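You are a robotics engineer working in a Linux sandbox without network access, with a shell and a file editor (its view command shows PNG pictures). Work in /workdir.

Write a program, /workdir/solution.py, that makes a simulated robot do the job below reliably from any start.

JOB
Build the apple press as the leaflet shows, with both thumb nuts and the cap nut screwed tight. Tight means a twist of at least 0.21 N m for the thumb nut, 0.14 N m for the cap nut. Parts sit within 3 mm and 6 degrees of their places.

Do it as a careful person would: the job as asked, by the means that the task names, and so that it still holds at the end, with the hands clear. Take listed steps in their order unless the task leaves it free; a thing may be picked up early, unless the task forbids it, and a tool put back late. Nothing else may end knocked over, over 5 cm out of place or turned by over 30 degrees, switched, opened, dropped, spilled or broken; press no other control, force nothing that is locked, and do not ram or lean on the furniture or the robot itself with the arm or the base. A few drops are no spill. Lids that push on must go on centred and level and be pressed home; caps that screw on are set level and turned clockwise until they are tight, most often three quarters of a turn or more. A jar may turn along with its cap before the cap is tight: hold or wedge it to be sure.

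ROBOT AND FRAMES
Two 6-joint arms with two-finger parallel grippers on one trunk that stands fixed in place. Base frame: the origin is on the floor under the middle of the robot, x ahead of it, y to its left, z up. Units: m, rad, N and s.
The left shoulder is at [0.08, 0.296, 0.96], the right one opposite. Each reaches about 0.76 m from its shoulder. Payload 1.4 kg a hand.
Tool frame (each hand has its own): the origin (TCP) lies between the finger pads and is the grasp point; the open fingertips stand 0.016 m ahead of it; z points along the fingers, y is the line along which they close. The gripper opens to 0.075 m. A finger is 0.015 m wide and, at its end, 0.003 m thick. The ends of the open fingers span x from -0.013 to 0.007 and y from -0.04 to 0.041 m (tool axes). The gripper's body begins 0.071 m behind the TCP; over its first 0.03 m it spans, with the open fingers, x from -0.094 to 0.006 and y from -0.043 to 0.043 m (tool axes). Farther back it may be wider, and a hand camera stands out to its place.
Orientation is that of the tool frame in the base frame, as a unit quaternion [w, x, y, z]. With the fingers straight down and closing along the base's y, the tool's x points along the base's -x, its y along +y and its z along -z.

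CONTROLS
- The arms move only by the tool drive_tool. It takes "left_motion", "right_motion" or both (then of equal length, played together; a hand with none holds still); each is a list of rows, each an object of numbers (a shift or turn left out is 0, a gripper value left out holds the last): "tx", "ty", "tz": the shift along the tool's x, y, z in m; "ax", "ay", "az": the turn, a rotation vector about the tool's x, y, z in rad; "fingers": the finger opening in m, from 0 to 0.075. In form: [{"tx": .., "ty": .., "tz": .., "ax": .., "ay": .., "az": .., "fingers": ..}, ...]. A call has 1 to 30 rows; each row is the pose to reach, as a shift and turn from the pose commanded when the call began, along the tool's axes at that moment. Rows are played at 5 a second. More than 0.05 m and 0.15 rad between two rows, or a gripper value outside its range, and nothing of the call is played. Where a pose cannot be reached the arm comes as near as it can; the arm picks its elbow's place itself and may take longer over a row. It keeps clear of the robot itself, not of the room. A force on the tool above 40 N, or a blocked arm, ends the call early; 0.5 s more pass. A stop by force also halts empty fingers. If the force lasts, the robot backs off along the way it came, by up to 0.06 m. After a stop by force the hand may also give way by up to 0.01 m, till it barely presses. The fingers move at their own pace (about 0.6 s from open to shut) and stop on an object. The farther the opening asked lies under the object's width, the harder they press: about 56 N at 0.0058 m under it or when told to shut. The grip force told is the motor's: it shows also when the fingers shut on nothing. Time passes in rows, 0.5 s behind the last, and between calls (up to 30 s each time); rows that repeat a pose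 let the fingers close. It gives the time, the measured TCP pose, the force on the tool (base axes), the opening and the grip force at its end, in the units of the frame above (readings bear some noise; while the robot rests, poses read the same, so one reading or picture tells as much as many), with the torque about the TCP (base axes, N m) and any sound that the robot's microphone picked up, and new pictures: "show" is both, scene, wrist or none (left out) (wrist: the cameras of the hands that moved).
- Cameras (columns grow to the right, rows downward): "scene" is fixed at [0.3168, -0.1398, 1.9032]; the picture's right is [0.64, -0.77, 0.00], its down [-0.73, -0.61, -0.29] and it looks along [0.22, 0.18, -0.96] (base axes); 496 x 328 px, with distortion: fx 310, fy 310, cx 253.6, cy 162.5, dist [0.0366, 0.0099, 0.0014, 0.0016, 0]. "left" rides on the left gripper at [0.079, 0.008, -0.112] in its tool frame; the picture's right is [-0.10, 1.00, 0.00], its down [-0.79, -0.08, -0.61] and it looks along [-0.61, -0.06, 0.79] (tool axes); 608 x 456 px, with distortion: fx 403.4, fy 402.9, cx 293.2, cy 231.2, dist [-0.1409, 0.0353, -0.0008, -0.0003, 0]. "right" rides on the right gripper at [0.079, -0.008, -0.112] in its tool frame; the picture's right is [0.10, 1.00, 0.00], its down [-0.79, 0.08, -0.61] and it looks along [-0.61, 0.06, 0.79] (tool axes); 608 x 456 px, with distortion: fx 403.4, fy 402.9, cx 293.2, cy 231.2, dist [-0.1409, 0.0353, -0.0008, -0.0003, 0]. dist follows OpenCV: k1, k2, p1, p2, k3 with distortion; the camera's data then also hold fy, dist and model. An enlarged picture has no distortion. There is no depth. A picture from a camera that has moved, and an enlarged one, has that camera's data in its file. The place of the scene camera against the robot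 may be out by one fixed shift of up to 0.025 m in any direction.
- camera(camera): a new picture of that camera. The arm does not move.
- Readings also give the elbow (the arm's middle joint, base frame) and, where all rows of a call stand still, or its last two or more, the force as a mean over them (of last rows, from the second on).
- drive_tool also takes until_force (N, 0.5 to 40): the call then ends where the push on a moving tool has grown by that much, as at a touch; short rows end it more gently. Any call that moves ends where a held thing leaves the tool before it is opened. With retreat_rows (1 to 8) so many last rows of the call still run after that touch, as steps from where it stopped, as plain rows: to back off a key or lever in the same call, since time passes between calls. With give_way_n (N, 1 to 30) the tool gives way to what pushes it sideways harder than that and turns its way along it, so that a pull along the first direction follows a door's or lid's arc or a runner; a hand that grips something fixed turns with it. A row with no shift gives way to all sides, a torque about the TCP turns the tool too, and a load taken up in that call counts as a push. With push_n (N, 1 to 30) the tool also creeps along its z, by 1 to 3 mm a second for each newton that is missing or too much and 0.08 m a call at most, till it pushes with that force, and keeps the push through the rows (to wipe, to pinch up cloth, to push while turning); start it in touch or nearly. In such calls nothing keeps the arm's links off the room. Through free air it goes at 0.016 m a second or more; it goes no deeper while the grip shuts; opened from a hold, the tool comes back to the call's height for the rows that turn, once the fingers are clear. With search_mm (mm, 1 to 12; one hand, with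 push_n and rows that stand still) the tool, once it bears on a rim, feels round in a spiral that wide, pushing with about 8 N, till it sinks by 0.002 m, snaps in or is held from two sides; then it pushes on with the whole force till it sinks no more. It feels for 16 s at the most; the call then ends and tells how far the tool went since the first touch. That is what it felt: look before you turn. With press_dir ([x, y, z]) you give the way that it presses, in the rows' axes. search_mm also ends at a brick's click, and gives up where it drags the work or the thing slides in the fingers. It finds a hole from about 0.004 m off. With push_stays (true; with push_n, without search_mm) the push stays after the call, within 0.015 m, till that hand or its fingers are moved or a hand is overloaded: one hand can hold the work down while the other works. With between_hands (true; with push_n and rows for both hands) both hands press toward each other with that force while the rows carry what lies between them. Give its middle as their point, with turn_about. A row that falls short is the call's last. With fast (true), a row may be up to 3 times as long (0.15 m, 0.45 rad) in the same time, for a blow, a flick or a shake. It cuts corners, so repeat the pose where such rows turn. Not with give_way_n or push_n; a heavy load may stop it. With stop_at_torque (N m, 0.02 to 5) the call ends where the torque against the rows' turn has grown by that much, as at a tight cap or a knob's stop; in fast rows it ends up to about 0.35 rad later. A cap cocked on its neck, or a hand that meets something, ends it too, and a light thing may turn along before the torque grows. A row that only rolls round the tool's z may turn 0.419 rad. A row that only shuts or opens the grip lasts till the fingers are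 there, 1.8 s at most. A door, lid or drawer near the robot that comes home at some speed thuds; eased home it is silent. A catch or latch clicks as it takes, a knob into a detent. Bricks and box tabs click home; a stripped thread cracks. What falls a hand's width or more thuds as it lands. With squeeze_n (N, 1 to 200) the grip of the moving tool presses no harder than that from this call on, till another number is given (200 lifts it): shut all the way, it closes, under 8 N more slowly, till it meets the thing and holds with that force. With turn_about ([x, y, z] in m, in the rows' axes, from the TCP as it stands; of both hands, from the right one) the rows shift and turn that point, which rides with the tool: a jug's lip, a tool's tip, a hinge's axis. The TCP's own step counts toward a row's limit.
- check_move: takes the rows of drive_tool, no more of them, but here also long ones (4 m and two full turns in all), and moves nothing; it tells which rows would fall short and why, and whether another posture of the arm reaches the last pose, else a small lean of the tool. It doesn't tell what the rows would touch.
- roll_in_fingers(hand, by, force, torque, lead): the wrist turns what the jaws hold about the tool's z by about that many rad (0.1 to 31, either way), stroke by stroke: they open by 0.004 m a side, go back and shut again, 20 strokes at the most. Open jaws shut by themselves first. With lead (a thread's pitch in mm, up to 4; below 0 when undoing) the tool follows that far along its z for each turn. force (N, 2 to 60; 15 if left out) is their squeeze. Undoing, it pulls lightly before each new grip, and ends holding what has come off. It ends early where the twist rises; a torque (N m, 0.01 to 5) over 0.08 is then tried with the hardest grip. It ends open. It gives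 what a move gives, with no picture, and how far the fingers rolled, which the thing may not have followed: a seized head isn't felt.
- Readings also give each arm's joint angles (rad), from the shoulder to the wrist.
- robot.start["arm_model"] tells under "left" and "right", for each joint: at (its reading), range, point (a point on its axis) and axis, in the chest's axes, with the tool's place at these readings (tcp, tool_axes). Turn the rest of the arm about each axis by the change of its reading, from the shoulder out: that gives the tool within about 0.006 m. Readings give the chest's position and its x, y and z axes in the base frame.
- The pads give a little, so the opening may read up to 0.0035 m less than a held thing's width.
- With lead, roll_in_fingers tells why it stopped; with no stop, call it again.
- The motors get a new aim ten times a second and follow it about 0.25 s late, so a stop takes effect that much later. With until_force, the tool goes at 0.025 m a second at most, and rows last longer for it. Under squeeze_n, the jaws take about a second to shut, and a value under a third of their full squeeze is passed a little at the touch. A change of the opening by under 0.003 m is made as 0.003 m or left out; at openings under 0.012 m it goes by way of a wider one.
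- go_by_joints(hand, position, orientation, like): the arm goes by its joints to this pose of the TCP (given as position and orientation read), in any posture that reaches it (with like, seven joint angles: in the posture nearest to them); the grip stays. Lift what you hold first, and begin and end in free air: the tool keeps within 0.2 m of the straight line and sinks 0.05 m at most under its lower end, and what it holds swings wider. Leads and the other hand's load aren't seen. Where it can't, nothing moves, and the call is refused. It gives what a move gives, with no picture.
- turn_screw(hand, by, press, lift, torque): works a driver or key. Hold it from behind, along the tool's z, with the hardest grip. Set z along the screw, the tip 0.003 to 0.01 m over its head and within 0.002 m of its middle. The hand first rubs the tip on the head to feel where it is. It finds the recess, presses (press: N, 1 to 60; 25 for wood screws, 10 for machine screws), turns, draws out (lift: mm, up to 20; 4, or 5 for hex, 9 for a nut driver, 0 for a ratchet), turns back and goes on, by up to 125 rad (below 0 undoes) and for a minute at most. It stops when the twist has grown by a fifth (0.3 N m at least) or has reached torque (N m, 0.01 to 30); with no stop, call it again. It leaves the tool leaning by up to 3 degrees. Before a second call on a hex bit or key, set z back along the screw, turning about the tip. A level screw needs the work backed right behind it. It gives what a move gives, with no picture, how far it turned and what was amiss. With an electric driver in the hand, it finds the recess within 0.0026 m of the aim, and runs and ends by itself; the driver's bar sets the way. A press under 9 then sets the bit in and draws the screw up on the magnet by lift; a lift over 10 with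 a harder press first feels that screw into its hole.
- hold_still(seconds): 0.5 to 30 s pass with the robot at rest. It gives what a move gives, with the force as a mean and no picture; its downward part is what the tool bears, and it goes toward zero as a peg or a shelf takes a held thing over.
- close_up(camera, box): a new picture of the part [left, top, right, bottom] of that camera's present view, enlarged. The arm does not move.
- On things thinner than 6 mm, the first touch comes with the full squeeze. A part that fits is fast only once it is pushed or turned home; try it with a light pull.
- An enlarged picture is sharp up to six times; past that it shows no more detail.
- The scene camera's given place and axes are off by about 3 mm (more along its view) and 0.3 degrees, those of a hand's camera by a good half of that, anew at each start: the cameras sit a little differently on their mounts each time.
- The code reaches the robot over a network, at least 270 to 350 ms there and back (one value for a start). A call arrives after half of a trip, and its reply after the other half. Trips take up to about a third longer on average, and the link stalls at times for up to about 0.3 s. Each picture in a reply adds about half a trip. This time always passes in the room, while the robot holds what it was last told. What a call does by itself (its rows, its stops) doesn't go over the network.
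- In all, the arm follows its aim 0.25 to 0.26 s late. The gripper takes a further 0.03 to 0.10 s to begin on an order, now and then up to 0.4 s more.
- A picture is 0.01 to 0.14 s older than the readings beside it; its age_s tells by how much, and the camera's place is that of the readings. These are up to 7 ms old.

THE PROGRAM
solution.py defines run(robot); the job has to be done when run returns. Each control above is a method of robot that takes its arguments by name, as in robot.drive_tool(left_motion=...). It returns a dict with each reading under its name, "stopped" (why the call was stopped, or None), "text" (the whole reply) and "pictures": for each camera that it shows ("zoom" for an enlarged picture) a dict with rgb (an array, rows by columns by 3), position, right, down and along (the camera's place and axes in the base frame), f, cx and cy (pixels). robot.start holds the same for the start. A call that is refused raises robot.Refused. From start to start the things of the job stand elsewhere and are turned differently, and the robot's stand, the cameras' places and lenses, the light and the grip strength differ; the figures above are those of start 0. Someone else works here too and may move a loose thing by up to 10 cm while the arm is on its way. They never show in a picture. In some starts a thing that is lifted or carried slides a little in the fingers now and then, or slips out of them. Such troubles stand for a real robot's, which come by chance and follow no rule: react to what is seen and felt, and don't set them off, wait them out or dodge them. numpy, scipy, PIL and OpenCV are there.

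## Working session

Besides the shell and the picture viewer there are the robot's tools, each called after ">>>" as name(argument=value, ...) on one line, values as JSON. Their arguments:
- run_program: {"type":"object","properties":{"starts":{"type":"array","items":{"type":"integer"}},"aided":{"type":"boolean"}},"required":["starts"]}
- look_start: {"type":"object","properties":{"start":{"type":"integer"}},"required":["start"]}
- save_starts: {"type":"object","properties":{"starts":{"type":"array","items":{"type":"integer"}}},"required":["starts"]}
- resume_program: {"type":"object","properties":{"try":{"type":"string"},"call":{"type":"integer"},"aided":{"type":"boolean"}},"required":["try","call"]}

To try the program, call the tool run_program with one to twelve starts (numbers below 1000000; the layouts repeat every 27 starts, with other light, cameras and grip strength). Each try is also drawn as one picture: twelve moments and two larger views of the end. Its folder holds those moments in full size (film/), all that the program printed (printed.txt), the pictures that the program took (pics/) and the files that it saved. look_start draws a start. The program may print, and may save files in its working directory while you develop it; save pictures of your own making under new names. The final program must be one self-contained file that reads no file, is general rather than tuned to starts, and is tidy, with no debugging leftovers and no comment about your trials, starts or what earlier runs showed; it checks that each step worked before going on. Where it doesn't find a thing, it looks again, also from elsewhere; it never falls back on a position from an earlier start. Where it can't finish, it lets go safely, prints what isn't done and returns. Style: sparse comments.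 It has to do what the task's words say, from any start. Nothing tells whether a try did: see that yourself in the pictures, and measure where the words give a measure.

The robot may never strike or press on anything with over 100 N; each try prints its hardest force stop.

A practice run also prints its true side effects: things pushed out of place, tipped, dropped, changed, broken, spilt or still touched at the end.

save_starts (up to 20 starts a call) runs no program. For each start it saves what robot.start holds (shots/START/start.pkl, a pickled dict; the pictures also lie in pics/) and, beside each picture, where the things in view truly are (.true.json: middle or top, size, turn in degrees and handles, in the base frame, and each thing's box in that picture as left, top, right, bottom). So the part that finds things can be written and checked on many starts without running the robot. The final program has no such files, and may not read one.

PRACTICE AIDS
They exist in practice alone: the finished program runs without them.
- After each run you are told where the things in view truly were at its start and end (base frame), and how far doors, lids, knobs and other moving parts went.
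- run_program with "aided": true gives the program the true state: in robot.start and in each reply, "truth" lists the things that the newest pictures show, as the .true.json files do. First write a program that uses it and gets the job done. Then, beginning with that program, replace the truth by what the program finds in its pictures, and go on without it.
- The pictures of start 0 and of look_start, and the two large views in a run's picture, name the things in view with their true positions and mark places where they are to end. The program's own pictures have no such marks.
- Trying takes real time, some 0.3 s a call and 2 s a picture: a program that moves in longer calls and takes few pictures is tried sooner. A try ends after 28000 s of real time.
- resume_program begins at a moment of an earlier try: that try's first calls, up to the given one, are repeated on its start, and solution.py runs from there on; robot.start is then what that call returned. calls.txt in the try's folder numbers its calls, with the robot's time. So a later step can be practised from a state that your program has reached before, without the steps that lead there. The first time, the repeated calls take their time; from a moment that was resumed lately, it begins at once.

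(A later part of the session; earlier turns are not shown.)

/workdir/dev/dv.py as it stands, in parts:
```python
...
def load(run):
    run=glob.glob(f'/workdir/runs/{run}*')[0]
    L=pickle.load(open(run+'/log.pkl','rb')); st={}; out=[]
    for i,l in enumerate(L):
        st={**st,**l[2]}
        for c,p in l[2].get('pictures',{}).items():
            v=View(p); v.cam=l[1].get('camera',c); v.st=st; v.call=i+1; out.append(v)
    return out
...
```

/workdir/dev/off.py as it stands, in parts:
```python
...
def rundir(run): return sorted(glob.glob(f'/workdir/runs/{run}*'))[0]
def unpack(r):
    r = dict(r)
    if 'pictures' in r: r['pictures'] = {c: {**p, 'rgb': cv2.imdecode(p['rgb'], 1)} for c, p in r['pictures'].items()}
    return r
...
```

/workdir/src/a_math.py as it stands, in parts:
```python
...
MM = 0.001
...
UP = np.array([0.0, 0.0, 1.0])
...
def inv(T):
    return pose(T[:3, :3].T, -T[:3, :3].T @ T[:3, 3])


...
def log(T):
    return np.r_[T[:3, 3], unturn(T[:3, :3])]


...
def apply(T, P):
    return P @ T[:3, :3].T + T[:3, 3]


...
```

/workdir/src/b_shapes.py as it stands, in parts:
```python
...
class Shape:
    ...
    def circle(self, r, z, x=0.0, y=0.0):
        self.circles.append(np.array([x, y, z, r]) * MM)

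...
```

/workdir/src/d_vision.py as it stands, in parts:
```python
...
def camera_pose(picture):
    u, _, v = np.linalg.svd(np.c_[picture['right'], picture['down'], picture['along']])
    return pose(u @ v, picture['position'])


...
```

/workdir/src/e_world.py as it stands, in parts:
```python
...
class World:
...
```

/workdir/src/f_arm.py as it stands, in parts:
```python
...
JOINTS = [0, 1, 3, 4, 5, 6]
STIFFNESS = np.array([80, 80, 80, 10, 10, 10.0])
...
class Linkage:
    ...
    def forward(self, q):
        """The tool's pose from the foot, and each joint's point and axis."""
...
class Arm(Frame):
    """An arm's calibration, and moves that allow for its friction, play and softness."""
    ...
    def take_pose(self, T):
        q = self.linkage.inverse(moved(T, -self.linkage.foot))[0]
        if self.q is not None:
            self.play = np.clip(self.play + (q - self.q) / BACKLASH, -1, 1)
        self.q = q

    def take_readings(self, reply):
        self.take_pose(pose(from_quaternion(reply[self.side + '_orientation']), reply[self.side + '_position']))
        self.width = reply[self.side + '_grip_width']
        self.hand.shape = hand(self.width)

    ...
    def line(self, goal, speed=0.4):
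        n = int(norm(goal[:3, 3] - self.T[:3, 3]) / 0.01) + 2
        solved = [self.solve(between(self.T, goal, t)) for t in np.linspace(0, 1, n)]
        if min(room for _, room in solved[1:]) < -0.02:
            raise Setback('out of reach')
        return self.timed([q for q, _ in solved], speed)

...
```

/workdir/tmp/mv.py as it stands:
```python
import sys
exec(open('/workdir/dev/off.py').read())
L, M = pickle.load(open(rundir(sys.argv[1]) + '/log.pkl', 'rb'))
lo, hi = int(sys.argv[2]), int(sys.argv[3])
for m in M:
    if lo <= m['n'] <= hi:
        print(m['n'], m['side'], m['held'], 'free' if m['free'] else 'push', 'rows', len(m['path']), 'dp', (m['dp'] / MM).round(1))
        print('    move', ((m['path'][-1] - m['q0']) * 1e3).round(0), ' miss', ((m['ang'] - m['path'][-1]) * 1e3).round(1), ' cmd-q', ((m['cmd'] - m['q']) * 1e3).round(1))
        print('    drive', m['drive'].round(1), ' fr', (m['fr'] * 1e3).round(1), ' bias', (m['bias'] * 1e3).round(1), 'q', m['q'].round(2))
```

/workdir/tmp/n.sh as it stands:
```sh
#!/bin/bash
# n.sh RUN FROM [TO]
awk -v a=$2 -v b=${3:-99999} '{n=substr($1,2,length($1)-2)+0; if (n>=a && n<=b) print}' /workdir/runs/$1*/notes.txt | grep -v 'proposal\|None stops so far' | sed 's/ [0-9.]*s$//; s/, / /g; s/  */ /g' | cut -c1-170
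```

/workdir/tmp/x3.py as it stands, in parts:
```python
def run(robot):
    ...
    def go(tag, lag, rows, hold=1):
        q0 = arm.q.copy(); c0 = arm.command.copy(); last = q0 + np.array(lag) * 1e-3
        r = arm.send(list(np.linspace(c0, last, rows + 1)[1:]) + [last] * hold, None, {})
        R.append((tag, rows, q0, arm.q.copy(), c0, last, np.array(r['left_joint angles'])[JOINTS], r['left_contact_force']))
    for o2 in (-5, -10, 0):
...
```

```bash
cd /workdir; cat > tmp/a5.py <<'E'
exec(open('/workdir/dev/off.py').read())
L, M = pickle.load(open(rundir('029') + '/log.pkl', 'rb'))
class Rb: start = unpack(L[0][2])
arm = Arm(World(), Rb, 'left')
R = pickle.load(open(rundir('029') + '/R.pkl', 'rb'))
T0, pts, ax = arm.linkage.forward(R[0][2]); print('shoulder', pts[1] + arm.linkage.foot, 'links', np.abs(arm.linkage.links), arm.linkage.tool)
for drop in (0, 0.087):
    tip = T0[:3, :3].T @ (-drop * UP)
    def coords(q):
        T, pts, ax = arm.linkage.forward(q); p = apply(T, tip); h = np.arctan2(p[1], p[0]); v = np.hypot(p[0], p[1]) + 1j * p[2] - arm.linkage.shoulder
        return np.array([abs(v), h * np.hypot(p[0], p[1]), np.angle(v) * abs(v)]) / MM
    prev = None; D = {}
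    for r in R:
        D.setdefault((r[0], prev if r[0] == 'centre' else r[1]), []).append(coords(r[3]) - coords(r[2])); prev = r[0]
    for k, v in D.items(): print(drop, k, len(v), 'mean', np.mean(v, 0).round(2), 'sd', np.std(v, 0).round(2))
R = pickle.load(open(rundir('028') + '/R.pkl', 'rb'))
for j in (2, 3):
    for r in R:
        if r[0] == j: print(f'{r[2]*r[3]*1e3:.0f}:{(coords(r[5]) - coords(r[4]))[0]:.1f}', end=' ')
    print()
E
python tmp/a5.py
```

```text
shoulder [0.079 0.294 0.96 ] links [0.264 0.252 0.074] [ 0.044 -0.     0.166]
0 ('centre', None) 1 mean [-0.04  1.15  0.92] sd [0. 0. 0.]
0 ('band', 4) 25 mean [ 0.15 -0.02  0.21] sd [0.33 0.33 1.06]
0 ('centre', 'band') 3 mean [-0.06  0.17 -0.27] sd [0.06 0.05 0.17]
0 ('down', 2) 12 mean [ -0.07  -0.76 -13.49] sd [0.34 0.44 1.56]
0 ('centre', 'down') 24 mean [ 0.17 -0.05  0.82] sd [0.21 0.3  0.33]
0 ('up', 2) 12 mean [ 0.3   0.58 10.69] sd [0.26 0.34 2.17]
0 ('centre', 'up') 24 mean [-0.14 -0.01 -0.37] sd [0.19 0.2  0.78]
0 ('down', 6) 12 mean [  0.    -0.45 -12.39] sd [0.55 0.38 1.79]
0 ('up', 6) 12 mean [0.53 0.32 9.64] sd [0.25 0.29 1.25]
0 ('still', 0) 6 mean [ 0.09 -0.05  0.08] sd [0.09 0.1  0.21]
0.087 ('centre', None) 1 mean [-0.23  1.27  0.9 ] sd [0. 0. 0.]
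0.087 ('band', 4) 25 mean [ 0.18 -0.03  0.2 ] sd [0.36 0.36 1.04]
0.087 ('centre', 'band') 3 mean [-0.02  0.19 -0.27] sd [0.04 0.07 0.17]
0.087 ('down', 2) 12 mean [  0.17  -0.11 -13.22] sd [0.34 0.39 1.51]
0.087 ('centre', 'down') 24 mean [ 0.1  -0.06  0.8 ] sd [0.22 0.31 0.32]
0.087 ('up', 2) 12 mean [ 0.17  0.1  10.48] sd [0.28 0.34 2.12]
0.087 ('centre', 'up') 24 mean [-0.07 -0.03 -0.37] sd [0.24 0.24 0.77]
0.087 ('down', 6) 12 mean [  0.19   0.15 -12.14] sd [0.6  0.42 1.74]
0.087 ('up', 6) 12 mean [ 0.35 -0.17  9.45] sd [0.32 0.3  1.23]
0.087 ('still', 0) 6 mean [ 0.13 -0.06  0.08] sd [0.11 0.1  0.21]
10:-3.2 4:-2.6 -27:7.9 -8:1.8 -20:4.8 11:-6.7 -3:1.2 17:-6.8 6:-6.1 -18:1.9 -6:4.1 -4:0.3 8:-5.2 -5:1.9 -17:4.8 -6:-0.0 -29:5.0 -27:6.5 10:-7.9 6:-3.8 -28:6.3 -10:0.1 -13:1.7 -18:6.4 25:-8.9 3:-0.8 10:-5.9 -3:0.3 13:-4.4 12:-5.0 -5:3.2 -21:0.6 10:-5.0 -17:5.2 4:-2.9 -20:6.1 14:-4.9 -5:4.4 19:-8.8 -5:4.0 -4:1.7 21:-9.2 -23:4.4 -9:0.1 
5:-1.5 -21:6.5 19:-5.4 -13:1.6 -17:6.0 -3:0.4 -7:4.6 9:-6.1 -4:0.4 -11:4.4 7:-0.9 19:-5.1 22:-6.9 -16:7.7 6:-2.5 18:-7.6 -4:0.0 -28:7.3 18:-6.7 10:-3.9 3:-0.6 -5:5.6 11:-6.1 -4:5.4 4:-1.8 10:-1.5 -16:7.7 -6:4.8 -3:0.2 4:-1.8 -10:3.9 8:-0.5 27:-11.0 -19:5.5 21:-6.9 26:-8.0 -4:4.7 -7:4.5 -12:5.2 5:-1.1 -6:5.1 4:-3.0 13:-6.2 -12:3.2 
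```

```bash
cd /workdir; cat > tmp/a6.py <<'E'
exec(open('/workdir/dev/off.py').read())
L, M = pickle.load(open(rundir('028') + '/log.pkl', 'rb'))
R = pickle.load(open(rundir('028') + '/R.pkl', 'rb'))
im = np.full((900, 1500, 3), 255, np.uint8)
for n, j in enumerate((2, 3, 1)):
    rr = [(i, r) for i, r in enumerate(R) if r[0] == j]
    Q = np.array([L[i + 2][2]['left_joint angles'][JOINTS[j]] for i, r in rr]); Q0 = np.array([L[i + 1][2]['left_joint angles'][JOINTS[j]] for i, r in rr])
    C = np.array([r[6][j] for i, r in rr]); m = Q.mean()
    px = lambda q, lag: (int(250 + 500 * n + (q - m) * 4000), int(450 - lag * 10000))
    for q0, q, c in zip(Q0, Q, C):
        col = (0, 0, 200) if c > q0 else (200, 0, 0)
        cv2.line(im, px(q0, c - q0), px(q, c - q), (200, 200, 200), 1); cv2.circle(im, px(q, c - q), 4, col, -1); cv2.circle(im, px(q0, c - q0), 2, (0, 0, 0), -1)
    for l in range(-40, 41, 10): cv2.putText(im, str(l), (500 * n + 3, int(450 - l * 10)), 0, 0.4, (0, 0, 0))
    print(j, np.sort(np.round((Q - m) * 1e3).astype(int)))
cv2.imwrite('/workdir/tmp/s.png', im)
E
python tmp/a6.py
```

```text
2 [-66 -54 -52 -40 -33 -31 -31 -31 -28 -28 -28 -24 -24 -22  -7  -7  -5  -3  -3  -3  -1  -1   0   7   7   9  12  12  16  18  18  19  19  21  23  25  26  28  33  37  39  39
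  42  56]
3 [-32 -27 -25 -25 -24 -20 -18 -18 -17 -17 -15 -13 -13 -11 -10 -10 -10  -8  -6  -6  -4  -3  -1  -1   3   8   9   9  11  11  11  11  13  13  18  18  18  18  22  25  29  29
  30  39]
1 [-30 -30 -30 -18 -18 -16 -16 -15 -15 -15 -13 -13 -13 -13 -13 -13 -11 -11  -8  -8  -6  -4  -2  -1  -1  -1   3   3   5   6   6  10  10  10  12  13  13  15  17  18  38  38
  48  48]
```

View /workdir/tmp/s.png

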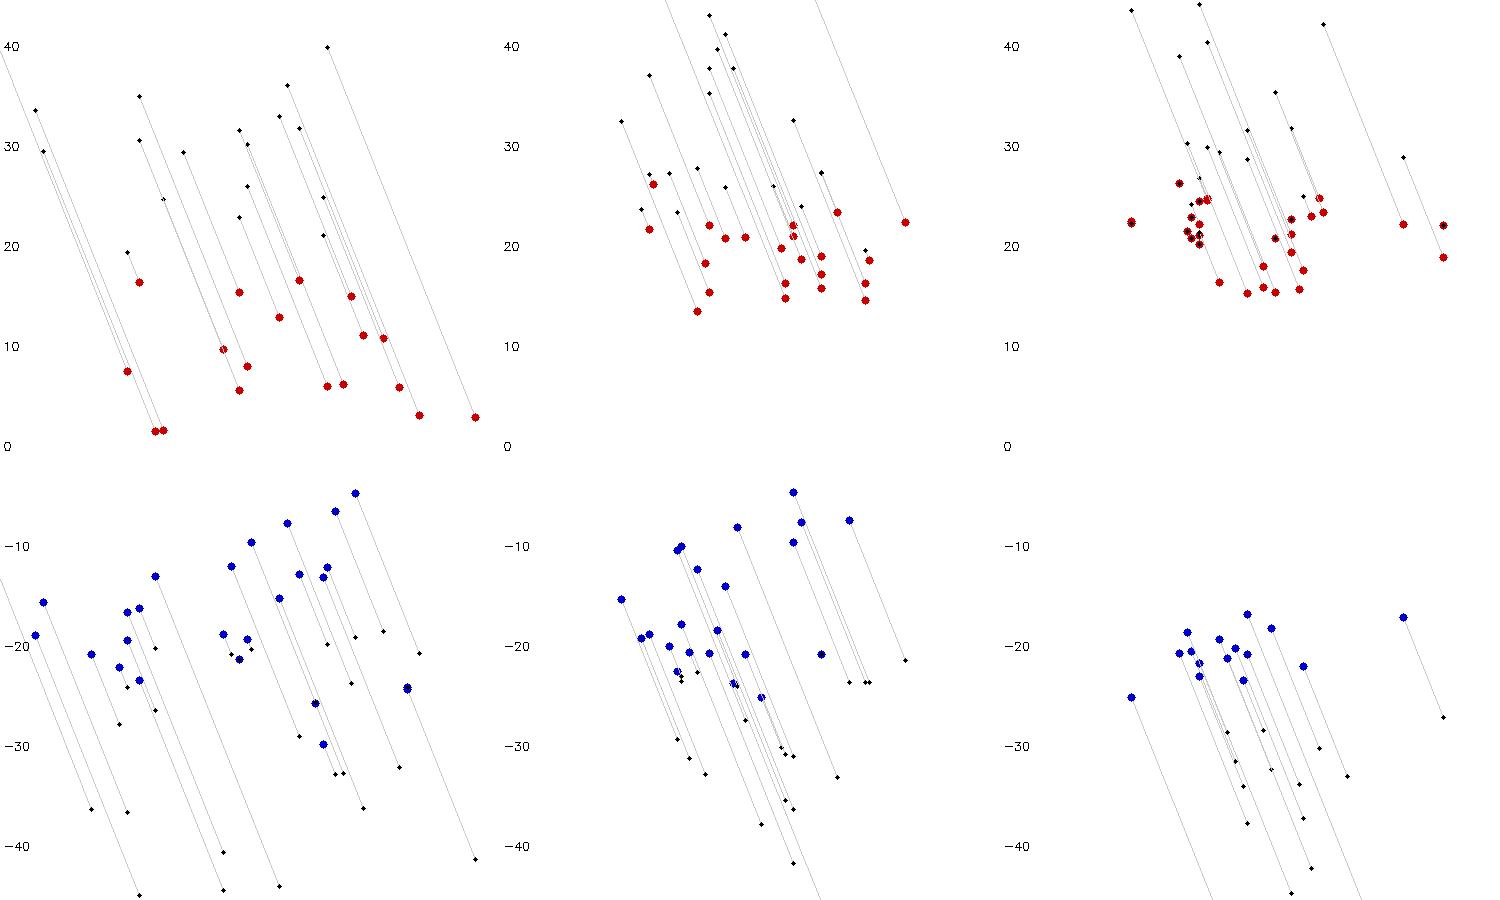

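```bash
cd /workdir; cat > tmp/a7.py <<'E'
exec(open('/workdir/dev/off.py').read())
f = lambda v: ' '.join(f'{x:5.0f}' for x in v * 1e3)
for run, off, ic, iq0, iq in (('029', 3, 5, 2, 3), ('028', 2, 6, 4, 5)):
    L, M = pickle.load(open(rundir(run) + '/log.pkl', 'rb'))
    class Rb: start = unpack(L[0][2])
    arm = Arm(World(), Rb, 'left')
    R = pickle.load(open(rundir(run) + '/R.pkl', 'rb'))
    X, Y = [], []
    for i, r in enumerate(R):
        rep = L[i + off][2]; q = r[iq]
        T, pts, ax = arm.linkage.forward(q)
        tau = np.cross(ax, T[:3, 3] - pts) @ np.array(rep['left_contact_force']) + ax @ np.array(rep['left_wrist_torque'])
        X.append(r[ic] - q); Y.append(-tau / STIFFNESS)
        if run == '029' and i < 26 or run == '028' and (i < 12 or 132 < i < 142): print(r[0], '| dq', f((q - r[iq0])[:5]), '| lag', f(X[-1][:5]), '| from force', f(Y[-1][:5]))
    X, Y = np.array(X), np.array(Y); A = np.c_[X, np.ones(len(X))]
    c = np.linalg.lstsq(A, Y, rcond=None)[0]; print(c.T.round(2), ((Y - A @ c).std(0) * 1e3).round(1))
E
python tmp/a7.py
```

```text
centre | dq    -2     0    -4     4     1 | lag     2    -2    -1    -4    -1 | from force    -0    -6    -5   -17    -1
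band | dq    -0    -0     1    -1    -0 | lag     0    10    -6     1     0 | from force    -0     5    10    63    -2
band | dq    -1     2    -1     1    -1 | lag     1    13    -4    -1     1 | from force     2    -9   -30  -216    -8
band | dq    -1     1    -1     0    -0 | lag     1    19    -4    -0     0 | from force    -6     4    -3   -49    15
band | dq     1    -1    -2     2     3 | lag    -1    -9    -3    -2    -3 | from force    -1    -9   -13   -70     6
band | dq    -1    -2     2    -2     1 | lag     1   -13    -7     2    -1 | from force    -2   -10    -7   -10     1
band | dq     1     1    -5     4     0 | lag    -1   -21     0    -4    -0 | from force     0    -0     5    50    -1
band | dq     0     0     5    -4    -3 | lag    -0    15   -10     4     3 | from force     6    -7   -22  -158   -13
band | dq    -1    -0    -4     3     2 | lag     1   -15    -1    -3    -2 | from force     5    -1     2    21   -15
centre | dq    -1     0     0    -0    -0 | lag     1    -2    -5     0     0 | from force    -1     6    14    90     3
down | dq     0    32     9    -6    -1 | lag    -0    13   -14     6     1 | from force     0   -21   -39  -236     1
centre | dq    -1     3    -8     5    -3 | lag     1    -5     3    -5     3 | from force    -3     1     2    16     5
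up | dq    -0   -26    -0    -1     2 | lag     0   -19    -5     1    -2 | from force    -4     3    19   147    11
centre | dq    -0     0     1     1    -0 | lag     0    -2    -6    -1     0 | from force    -2     9    17   105    12
down | dq     0    24     4    -3     1 | lag    -0    21    -9     3    -1 | from force     6    -5   -17  -128   -17
centre | dq     1    -2     1    -1     1 | lag    -1    -0    -6     1    -1 | from force     2   -22   -39  -227    -4
up | dq     0   -15   -13     9     1 | lag    -0   -30     8    -9    -1 | from force    -4     7    24   180    10
centre | dq    -1    -4     1    -3    -1 | lag     1     2    -6     3     1 | from force     2   -22   -37  -215    -7
down | dq     1    26     8    -6     1 | lag    -1    19   -13     6    -1 | from force     0   -10   -27  -187    -4
centre | dq     0    -1    -1     0     0 | lag    -0    -1    -4    -0    -0 | from force    -3   -14   -23  -126     7
up | dq     1   -24    -7     4     0 | lag    -1   -21     2    -4    -0 | from force    -0     5    18   133    -3
centre | dq     0     2    -1     2    -1 | lag    -0    -4    -4    -2     1 | from force    -2     5    11    71     8
down | dq    -1    24    10    -6     0 | lag     1    21   -15     6    -0 | from force    -2   -15   -30  -191     4
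centre | dq    -0     1    -5     2     0 | lag     0    -3     0    -2    -0 | from force    -1   -14   -24  -143     1
up | dq     1   -16    -5     4     1 | lag    -1   -29    -0    -4    -1 | from force     3    -9     5    86    -6
centre | dq    -0    -3     3    -2     0 | lag     0     1    -8     2    -0 | from force     0   -15   -25  -141     2
[[-0.6  -0.    0.09  0.13 -0.11 -0.5   0.  ]
 [ 0.29  0.22  0.78 -0.52 -0.46 -0.25 -0.  ]
 [ 0.52 -0.22  1.06 -0.68 -1.2  -0.14 -0.  ]
 [ 3.36 -3.09  5.64 -3.12 -8.1  -0.39 -0.03]
 [ 0.24  0.   -0.36 -0.49  0.51  1.61 -0.  ]
 [-0.24 -0.03  0.05  0.12  0.12 -0.34  0.  ]] [ 2.8  7.3 11.7 68.1  7.8  2.8]
2 | dq    -2     2    13     0     2 | lag     3    -5    14     2    -2 | from force    -0    15    22   127    -0
2 | dq    -1     0     9     1    -1 | lag     2    -4    13     1     1 | from force     0    12    24   148    -6
2 | dq     0    -1   -32    -0     1 | lag     1    -2   -12     2    -1 | from force     1   -12   -19  -105    -1
2 | dq    -0    -2    -5    -2    -1 | lag     1    -1   -21     4     1 | from force     2    -7    -3     6    -5
2 | dq     1     1   -21     1     2 | lag    -0    -4   -17     1    -2 | from force     4    -9   -12   -66    -8
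2 | dq    -0     0    28     0    -0 | lag     1    -3     1     2     0 | from force    -1     8    18   116     4
2 | dq    -1     0    -4    -0    -2 | lag     2    -3   -16     2     2 | from force     1   -25   -37  -200    -1
2 | dq     2    -2    33    -3     3 | lag    -1    -1     2     5    -3 | from force    -2    14    27   161     8
2 | dq    -1     1    21     3    -3 | lag     2    -4     3    -1     3 | from force    -0    14    30   183     5
2 | dq    -0     3   -12     4     1 | lag     1    -6   -24    -2    -1 | from force     4   -19   -23  -111   -13
2 | dq    -1    -1   -13    -3    -1 | lag     1    -2   -11     5     1 | from force    -1   -14   -21  -115     2
2 | dq    -0    -1    -2     1    -0 | lag     1    -2   -20     1     0 | from force     3   -25   -36  -192   -15
3 | dq     2    -0     1   -21     2 | lag    -1    -3    -1   -18    -2 | from force     4    -1     2    16   -12
3 | dq    -1     3    -6    22    -2 | lag     2    -6     6    19     2 | from force    -2     6    12    83     8
3 | dq     1    -2     4    -8     1 | lag    -0    -1    -4   -23    -1 | from force    -1    -7   -16  -108     6
3 | dq     0    -0     0   -19    -0 | lag     1    -3    -0   -16     0 | from force    -0    -4     0    15     0
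3 | dq     1    -1     2    -3     0 | lag    -0    -2    -2   -19    -0 | from force    -7    -8   -14   -85    21
3 | dq    -1     3    -7    -9    -1 | lag     2    -6     7   -16     1 | from force     3     3    11    76   -11
3 | dq    -0    -1     3    17    -0 | lag     1    -2    -3    14     0 | from force    -3    -5    -2     5     9
3 | dq    -0    -1     3    -4     0 | lag     1    -2    -3   -19    -0 | from force    -2   -14   -22  -121     5
3 | dq     0    -2     2   -16    -0 | lag     1    -1    -2   -13     0 | from force     1     2     5    25    -4
[[ 0.56  0.01  0.01 -0.02 -0.06  0.01  0.  ]
 [ 0.04  0.15  1.05  0.18  0.07 -0.06  0.  ]
 [-0.   -0.31  1.59  0.35  0.07  0.03  0.01]
 [-0.17 -3.36  8.63  2.45  0.31  0.8   0.04]
 [-1.71 -0.03 -0.    0.08  0.56 -0.24 -0.  ]
 [ 0.5   0.02 -0.01 -0.01 -0.03 -0.2   0.  ]] [ 2.8  7.  11.9 67.6  8.4  3.1]
```

```bash
cd /workdir; cat > tmp/a8.py <<'E'
exec(open('/workdir/dev/off.py').read())
for run in ('024_start3', '024_start0', '020_start9', '017_start16'):
    L, M = pickle.load(open(rundir(run) + '/log.pkl', 'rb'))
    class Rb: start = unpack(L[0][2])
    for side in ('left', 'right'):
        arm = Arm(World(), Rb, side); E = []; C = []
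        model = Rb.start['arm_model'][side]
        mirror, zero = (np.array([-1, 1, 1, 1, -1, -1]), np.array([0, 0, 0, 0, np.pi, 0])) if model['axis'][0][2] > 0 else (1, 0)
        for i, (n, kw, r, _) in enumerate(L[1:-1], 1):
            if n == 'drive_tool' and side + '_motion' in kw and side + '_position' in r:
                arm.take_readings(r); ja = zero + mirror * np.array(r[side + '_joint angles'])[JOINTS]; E.append(arm.q - ja)
                nx = L[i + 1][2]
                if L[i + 1][0] in ('camera', 'close_up') and L[i + 1][1]['camera'] == side:
                    p = list(nx['pictures'].values())[0]; q0 = arm.q.copy()
                    if L[i + 1][0] == 'camera' or True:
                        arm.take_pose(camera_pose(p) @ inv(arm.mount)); C.append(np.r_[q0 - arm.q, ja - arm.q])
        E, C = np.array(E) * 1e3, np.array(C) * 1e3
        print(run, side, len(E), 'pose-joints mean', E.mean(0).round(1), 'sd', E.std(0).round(1))
        if len(C): print('     vs camera', len(C), 'mean', C.mean(0).round(1), 'sd', C.std(0).round(1))
print({k: v for k, v in p.items() if k != 'rgb'})
E
python tmp/a8.py; tmp/n.sh 024_start0 100 118 | cut -c1-140; python tmp/mv.py 024_start0 108 113
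```

```text
024_start3 left 157 pose-joints mean [ 0.3 -0.   0.9 -1.1  0.3  0.2] sd [0.7 1.3 2.3 2.1 1.1 1.1]
     vs camera 21 mean [ 0.1  2.1  1.  -2.8  0.7 -0.4 -0.3  2.   0.3 -2.   0.3 -0.8] sd [1.1 2.2 2.6 2.  0.9 1.5 1.1 1.9 2.2 1.5 0.7 0.9]
024_start3 right 30 pose-joints mean [ 0.1 -0.5  1.5 -1.3  0.1  0.2] sd [0.9 1.1 1.5 1.3 1.2 1.2]
     vs camera 14 mean [ 0.1  0.6 -1.2  0.8  0.3 -0.3 -0.2  0.9 -2.5  2.1 -0.3 -0.7] sd [1.  3.8 7.3 4.  1.5 2.  1.  3.5 7.3 3.4 1.3 1.6]
024_start0 left 43 pose-joints mean [-0.  -0.3  1.4 -1.4  0.3  0.2] sd [0.7 1.3 2.5 2.2 1.1 1. ]
     vs camera 12 mean [ 0.4 -1.7  1.1  1.4  0.5  0.6  0.2 -1.8  0.5  2.4  0.2  0.5] sd [0.9 2.3 4.2 2.3 1.2 1.8 1.2 1.8 2.7 1.4 0.7 1.7]
024_start0 right 20 pose-joints mean [ 0.1 -0.   0.4 -0.5  0.1  0.1] sd [0.8 1.4 2.5 2.1 0.9 0.9]
     vs camera 8 mean [ 0.1 -1.4  4.7 -5.3  2.3  2.3  0.  -1.3  4.  -4.5  2.2  2.6] sd [1.  1.8 3.  5.3 4.3 5.6 0.8 2.2 3.9 4.9 4.3 5.9]
020_start9 left 76 pose-joints mean [ 0.1  0.9 -1.2  0.4 -0.   0. ] sd [0.8 0.9 1.2 1.4 1.3 0.9]
020_start9 right 0 pose-joints mean nan sd nan
017_start16 left 6 pose-joints mean [ 0.  -0.4  0.4  0.2  0.6 -0.3] sd [0.8 0.9 1.4 0.8 0.8 1. ]
     vs camera 5 mean [-0.5  3.1 -4.9  2.4  0.5 -1.2 -0.5  3.2 -5.   2.  -0.4 -1.2] sd [0.8 4.  7.4 3.8 1.3 0.8 1.1 3.7 7.1 3.4 1.3 1.2]
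017_start16 right 7 pose-joints mean [ 0.  -0.5  0.7 -0.   0.2 -0.8] sd [0.7 1.1 1.9 2.  0.7 0.8]
     vs camera 7 mean [-0.2  0.4  0.2 -0.2 -0.  -0.1 -0.3  0.9 -0.5 -0.1 -0.3  0.7] sd [0.9 1.7 2.9 1.5 0.8 0.9 0.9 2.3 4.4 2.3 0.7 0.9]
{'position': array([ 0.388, -0.384,  1.037]), 'right': array([ 0.136,  0.987, -0.09 ]), 'down': array([0.503, 0.01 , 0.865]), 'along': array([ 0.854, -0.163, -0.494]), 'f': 403.4, 'cx': 293.2, 'cy': 231.2, 'fy': 402.9, 'dist': array([-0.141,  0.035, -0.001, -0.   ,  0.   ]), 'model': 'radial', 'age_s': 0.023}
[100] 206s see right f866 stand: n=406 q=0.71 s=1.2 ok [0.1 0.2 0.0 -0.0 -0.0 -0.0]
[100] 206s see right f866 ring: n=303 q=0.80 s=2.0 ok [0.0 0.1 0.0 0.0 0.0 0.0]
[100] 206s see right f866 stave: n=224 q=0.70 s=1.2 ok [0.5 0.0 0.3 -0.8 0.3 0.2]
[101] 206s see left f849 stand: n=239 q=0.69 s=1.5 ok [0.3 -0.8 -0.8 -0.1 -0.0 0.0]
[101] 206s see left f849 ring: n=24 q=0.69 s=1.7 ok [-0.3 0.1 -0.1 0.0 0.0 0.0]
[101] 206s see left f849 stave: n=280 q=0.77 s=4.3 ok [0.7 1.1 1.3 0.7 -0.2 -0.1]
[101] 206s error [0.7 1.2 0.8 -0.1 0.2 0.1] sd [0.139 0.202 0.205 0.106 0.104 0.199]
[101] 206s STEP stave2
[101] 206s plan stave cost 5.0 pitch 55 width 14.0 [0. 0. 0.087]
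[103] 213s see left f764 stave: n=242 q=0.69 s=2.2 ok [2.8 -1.0 -1.3 -0.0 -0.4 -0.2]
[105] 215s see left f672 stave: n=168 q=0.67 s=3.0 ok [-2.4 -0.9 -0.4 -0.1 -0.0 0.2]
[106] 218s reach miss [1.3 0.2 1.5] [-0.0 -0.0 0.3]
[107] 220s closed 13.0 of 14.0 56.0
[109] 229s stand by 0.31 [np.float64(1.64) np.float64(1.53) np.float64(1.4) np.float64(1.34)]
[111] 232s see right f628 stand: n=474 q=0.74 s=3.2 ok [4.1 1.2 -0.7 -0.2 -0.1 -0.4]
[111] 232s see right f628 ring: n=434 q=0.82 s=2.5 ok [-0.4 -0.2 0.0 -0.1 -0.2 -0.1]
[111] 232s see right f628 stave: n=159 q=0.64 s=1.6 ok [-0.8 -7.6 -0.9 -2.5 0.3 1.4]
[112] 232s see left f527 stand: n=268 q=0.42 s=3.5 BAD [2.0 3.1 2.1 0.6 -0.2 -0.1]
[112] 232s see left f527 ring: n=175 q=0.62 s=5.3 ok [-0.6 -4.6 3.5 -0.8 -0.4 -0.4]
[112] 232s see left f527 stave: n=229 q=0.66 s=2.0 ok [1.8 0.8 -0.6 -0.0 -1.0 -0.6]
[112] 232s error [-8.9 -14.0 44.0 -2.3 0.2 1.7] sd [0.299 0.252 0.241 0.13 0.112 0.19 ]
[114] 236s see right f698 stand: n=485 q=0.46 s=2.2 BAD [0.4 0.2 0.0 0.0 0.0 0.0]
[114] 236s see right f698 ring: n=502 q=0.60 s=1.9 ok [-0.3 -0.1 -0.2 0.0 0.1 -0.0]
[114] 236s see right f698 stave: n=125 q=0.83 s=4.9 ok [3.6 -0.6 -4.8 0.9 -1.4 0.7]
[115] 236s see left f528 stand: n=217 q=0.78 s=5.9 ok [-2.2 2.3 -0.3 -0.1 0.1 0.4]
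[115] 236s see left f528 ring: n=153 q=0.67 s=2.2 ok [-0.4 0.3 -0.2 0.0 0.1 -0.1]
[115] 236s see left f528 stave: n=237 q=0.79 s=3.2 ok [-1.0 0.3 -0.3 0.0 0.6 -0.8]
[115] 236s error [0.1 -1.2 30.6 1.0 0.6 -0.4] sd [0.22 0.228 0.207 0.12 0.091 0.167]
[116] 240s crept to 22.8 0.0 [1.9 -1.1 16.7 0.9 0.1 -0.4] [7.1 0.6 2.0]
[117] 240s see right f783 stand: n=413 q=0.40 s=5.8 BAD [-1.4 -0.4 0.3 0.0 0.1 0.1]
[117] 240s see right f783 ring: n=232 q=0.50 s=5.2 BAD [0.3 1.1 -0.1 0.0 -0.0 0.1]
[117] 240s see right f783 stave: n=82 q=0.76 s=4.0 ok [-0.4 -2.0 -0.1 -0.0 -0.0 0.2]
[118] 240s see left f531 stand: n=205 q=0.73 s=3.9 ok [-0.8 0.0 -0.8 -0.1 -0.0 -0.0]
[118] 240s see left f531 ring: n=178 q=0.80 s=2.7 ok [-0.5 0.2 -0.2 0.0 0.1 0.1]
[118] 240s see left f531 stave: n=238 q=0.78 s=0.7 ok [-0.0 0.0 0.0 -0.0 0.0 -0.0]
[118] 240s error [0.8 -2.4 16.7 0.8 0.2 -0.6] sd [0.183 0.26 0.22 0.097 0.075 0.137]
108 left stave free rows 5 dp [-1.8  0.1 -3.3]
    move [ -0. -98. -40. 138.  -0.  -0.]  miss [-0.2  4.7  0.4  7.3 -0.6 -2.9]  cmd-q [ -7.5 -24.9 -25.7  19.7 -11.3  -7.9]
    drive [-1. -1. -1.  1. -1. -1.]  fr [1495.5 1023.7  967.7  863.7 1002.8  929.8]  bias [ 101.4  -88.1 -447.4  251.4  -53.4 -147.8] q [-0.03  0.18  2.38 -0.44  1.35 -0.12]
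109 left stave free rows 24 dp [ 1.5 -4.2 12.6]
    move [  311.   937. -1867.  1529.  -721. -1017.]  miss [  2.2 -36.9  37.3 -43.4 -16.   19.8]  cmd-q [  6.6  61.9 -63.4  32.6  30.  -11.9]
    drive [ 1.  1. -1. -1.  1.  1.]  fr [1427.5 1023.7  967.7  863.7 1002.8  929.8]  bias [  33.4  -88.1 -447.4  251.4  -53.4 -147.8] q [ 0.29  1.08  0.55  1.04  0.61 -1.11]
110 right None free rows 9 dp [ 0.9 -6.9 -0.3]
    move [-408.  553. -848.  650. -657. -921.]  miss [ 26.  -43.3  65.7 -61.4  63.1  81.7]  cmd-q [ -4.5  21.  -22.   18.7 -14.4 -10.9]
    drive [-1.  1. -1.  1. -1. -1.]  fr [ 931.   974.4 1003.8  960.5 1095.3 1119. ]  bias [ 105.4 -100.1 -254.4  115.4   42.5   24.6] q [-0.93  0.58  1.45  0.63  0.96 -0.84]
113 left stave free rows 7 dp [ 1.2 -0.2  4.8]
    move [   7.  -50.  168. -115.  -46.  -12.]  miss [ 0.4 -7.1 -4.2  0.8  2.6 -5.2]  cmd-q [  7.6 -28.2  11.8 -12.1 -24.8  -5.6]
    drive [ 1. -1.  1. -1. -1. -1.]  fr [1418.4  987.4  994.8  869.8 1037.1  929.8]  bias [  24.2  -51.8 -420.3  245.2  -87.7 -147.8] q [ 0.29  1.06  0.68  0.94  0.59 -1.14]/workdir/tmp/a8.py:18: RuntimeWarning: Mean of empty slice.
  print(run, side, len(E), 'pose-joints mean', E.mean(0).round(1), 'sd', E.std(0).round(1))
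numpy/_core/_methods.py:144: RuntimeWarning: invalid value encountered in scalar divide
  ret = ret.dtype.type(ret / rcount)
numpy/_core/_methods.py:222: RuntimeWarning: Degrees of freedom <= 0 for slice
  ret = _var(a, axis=axis, dtype=dtype, out=out, ddof=ddof,
numpy/_core/_methods.py:180: RuntimeWarning: invalid value encountered in divide
  arrmean = um.true_divide(arrmean, div, out=arrmean,
numpy/_core/_methods.py:214: RuntimeWarning: invalid value encountered in scalar divide
  ret = ret.dtype.type(ret / rcount)
```

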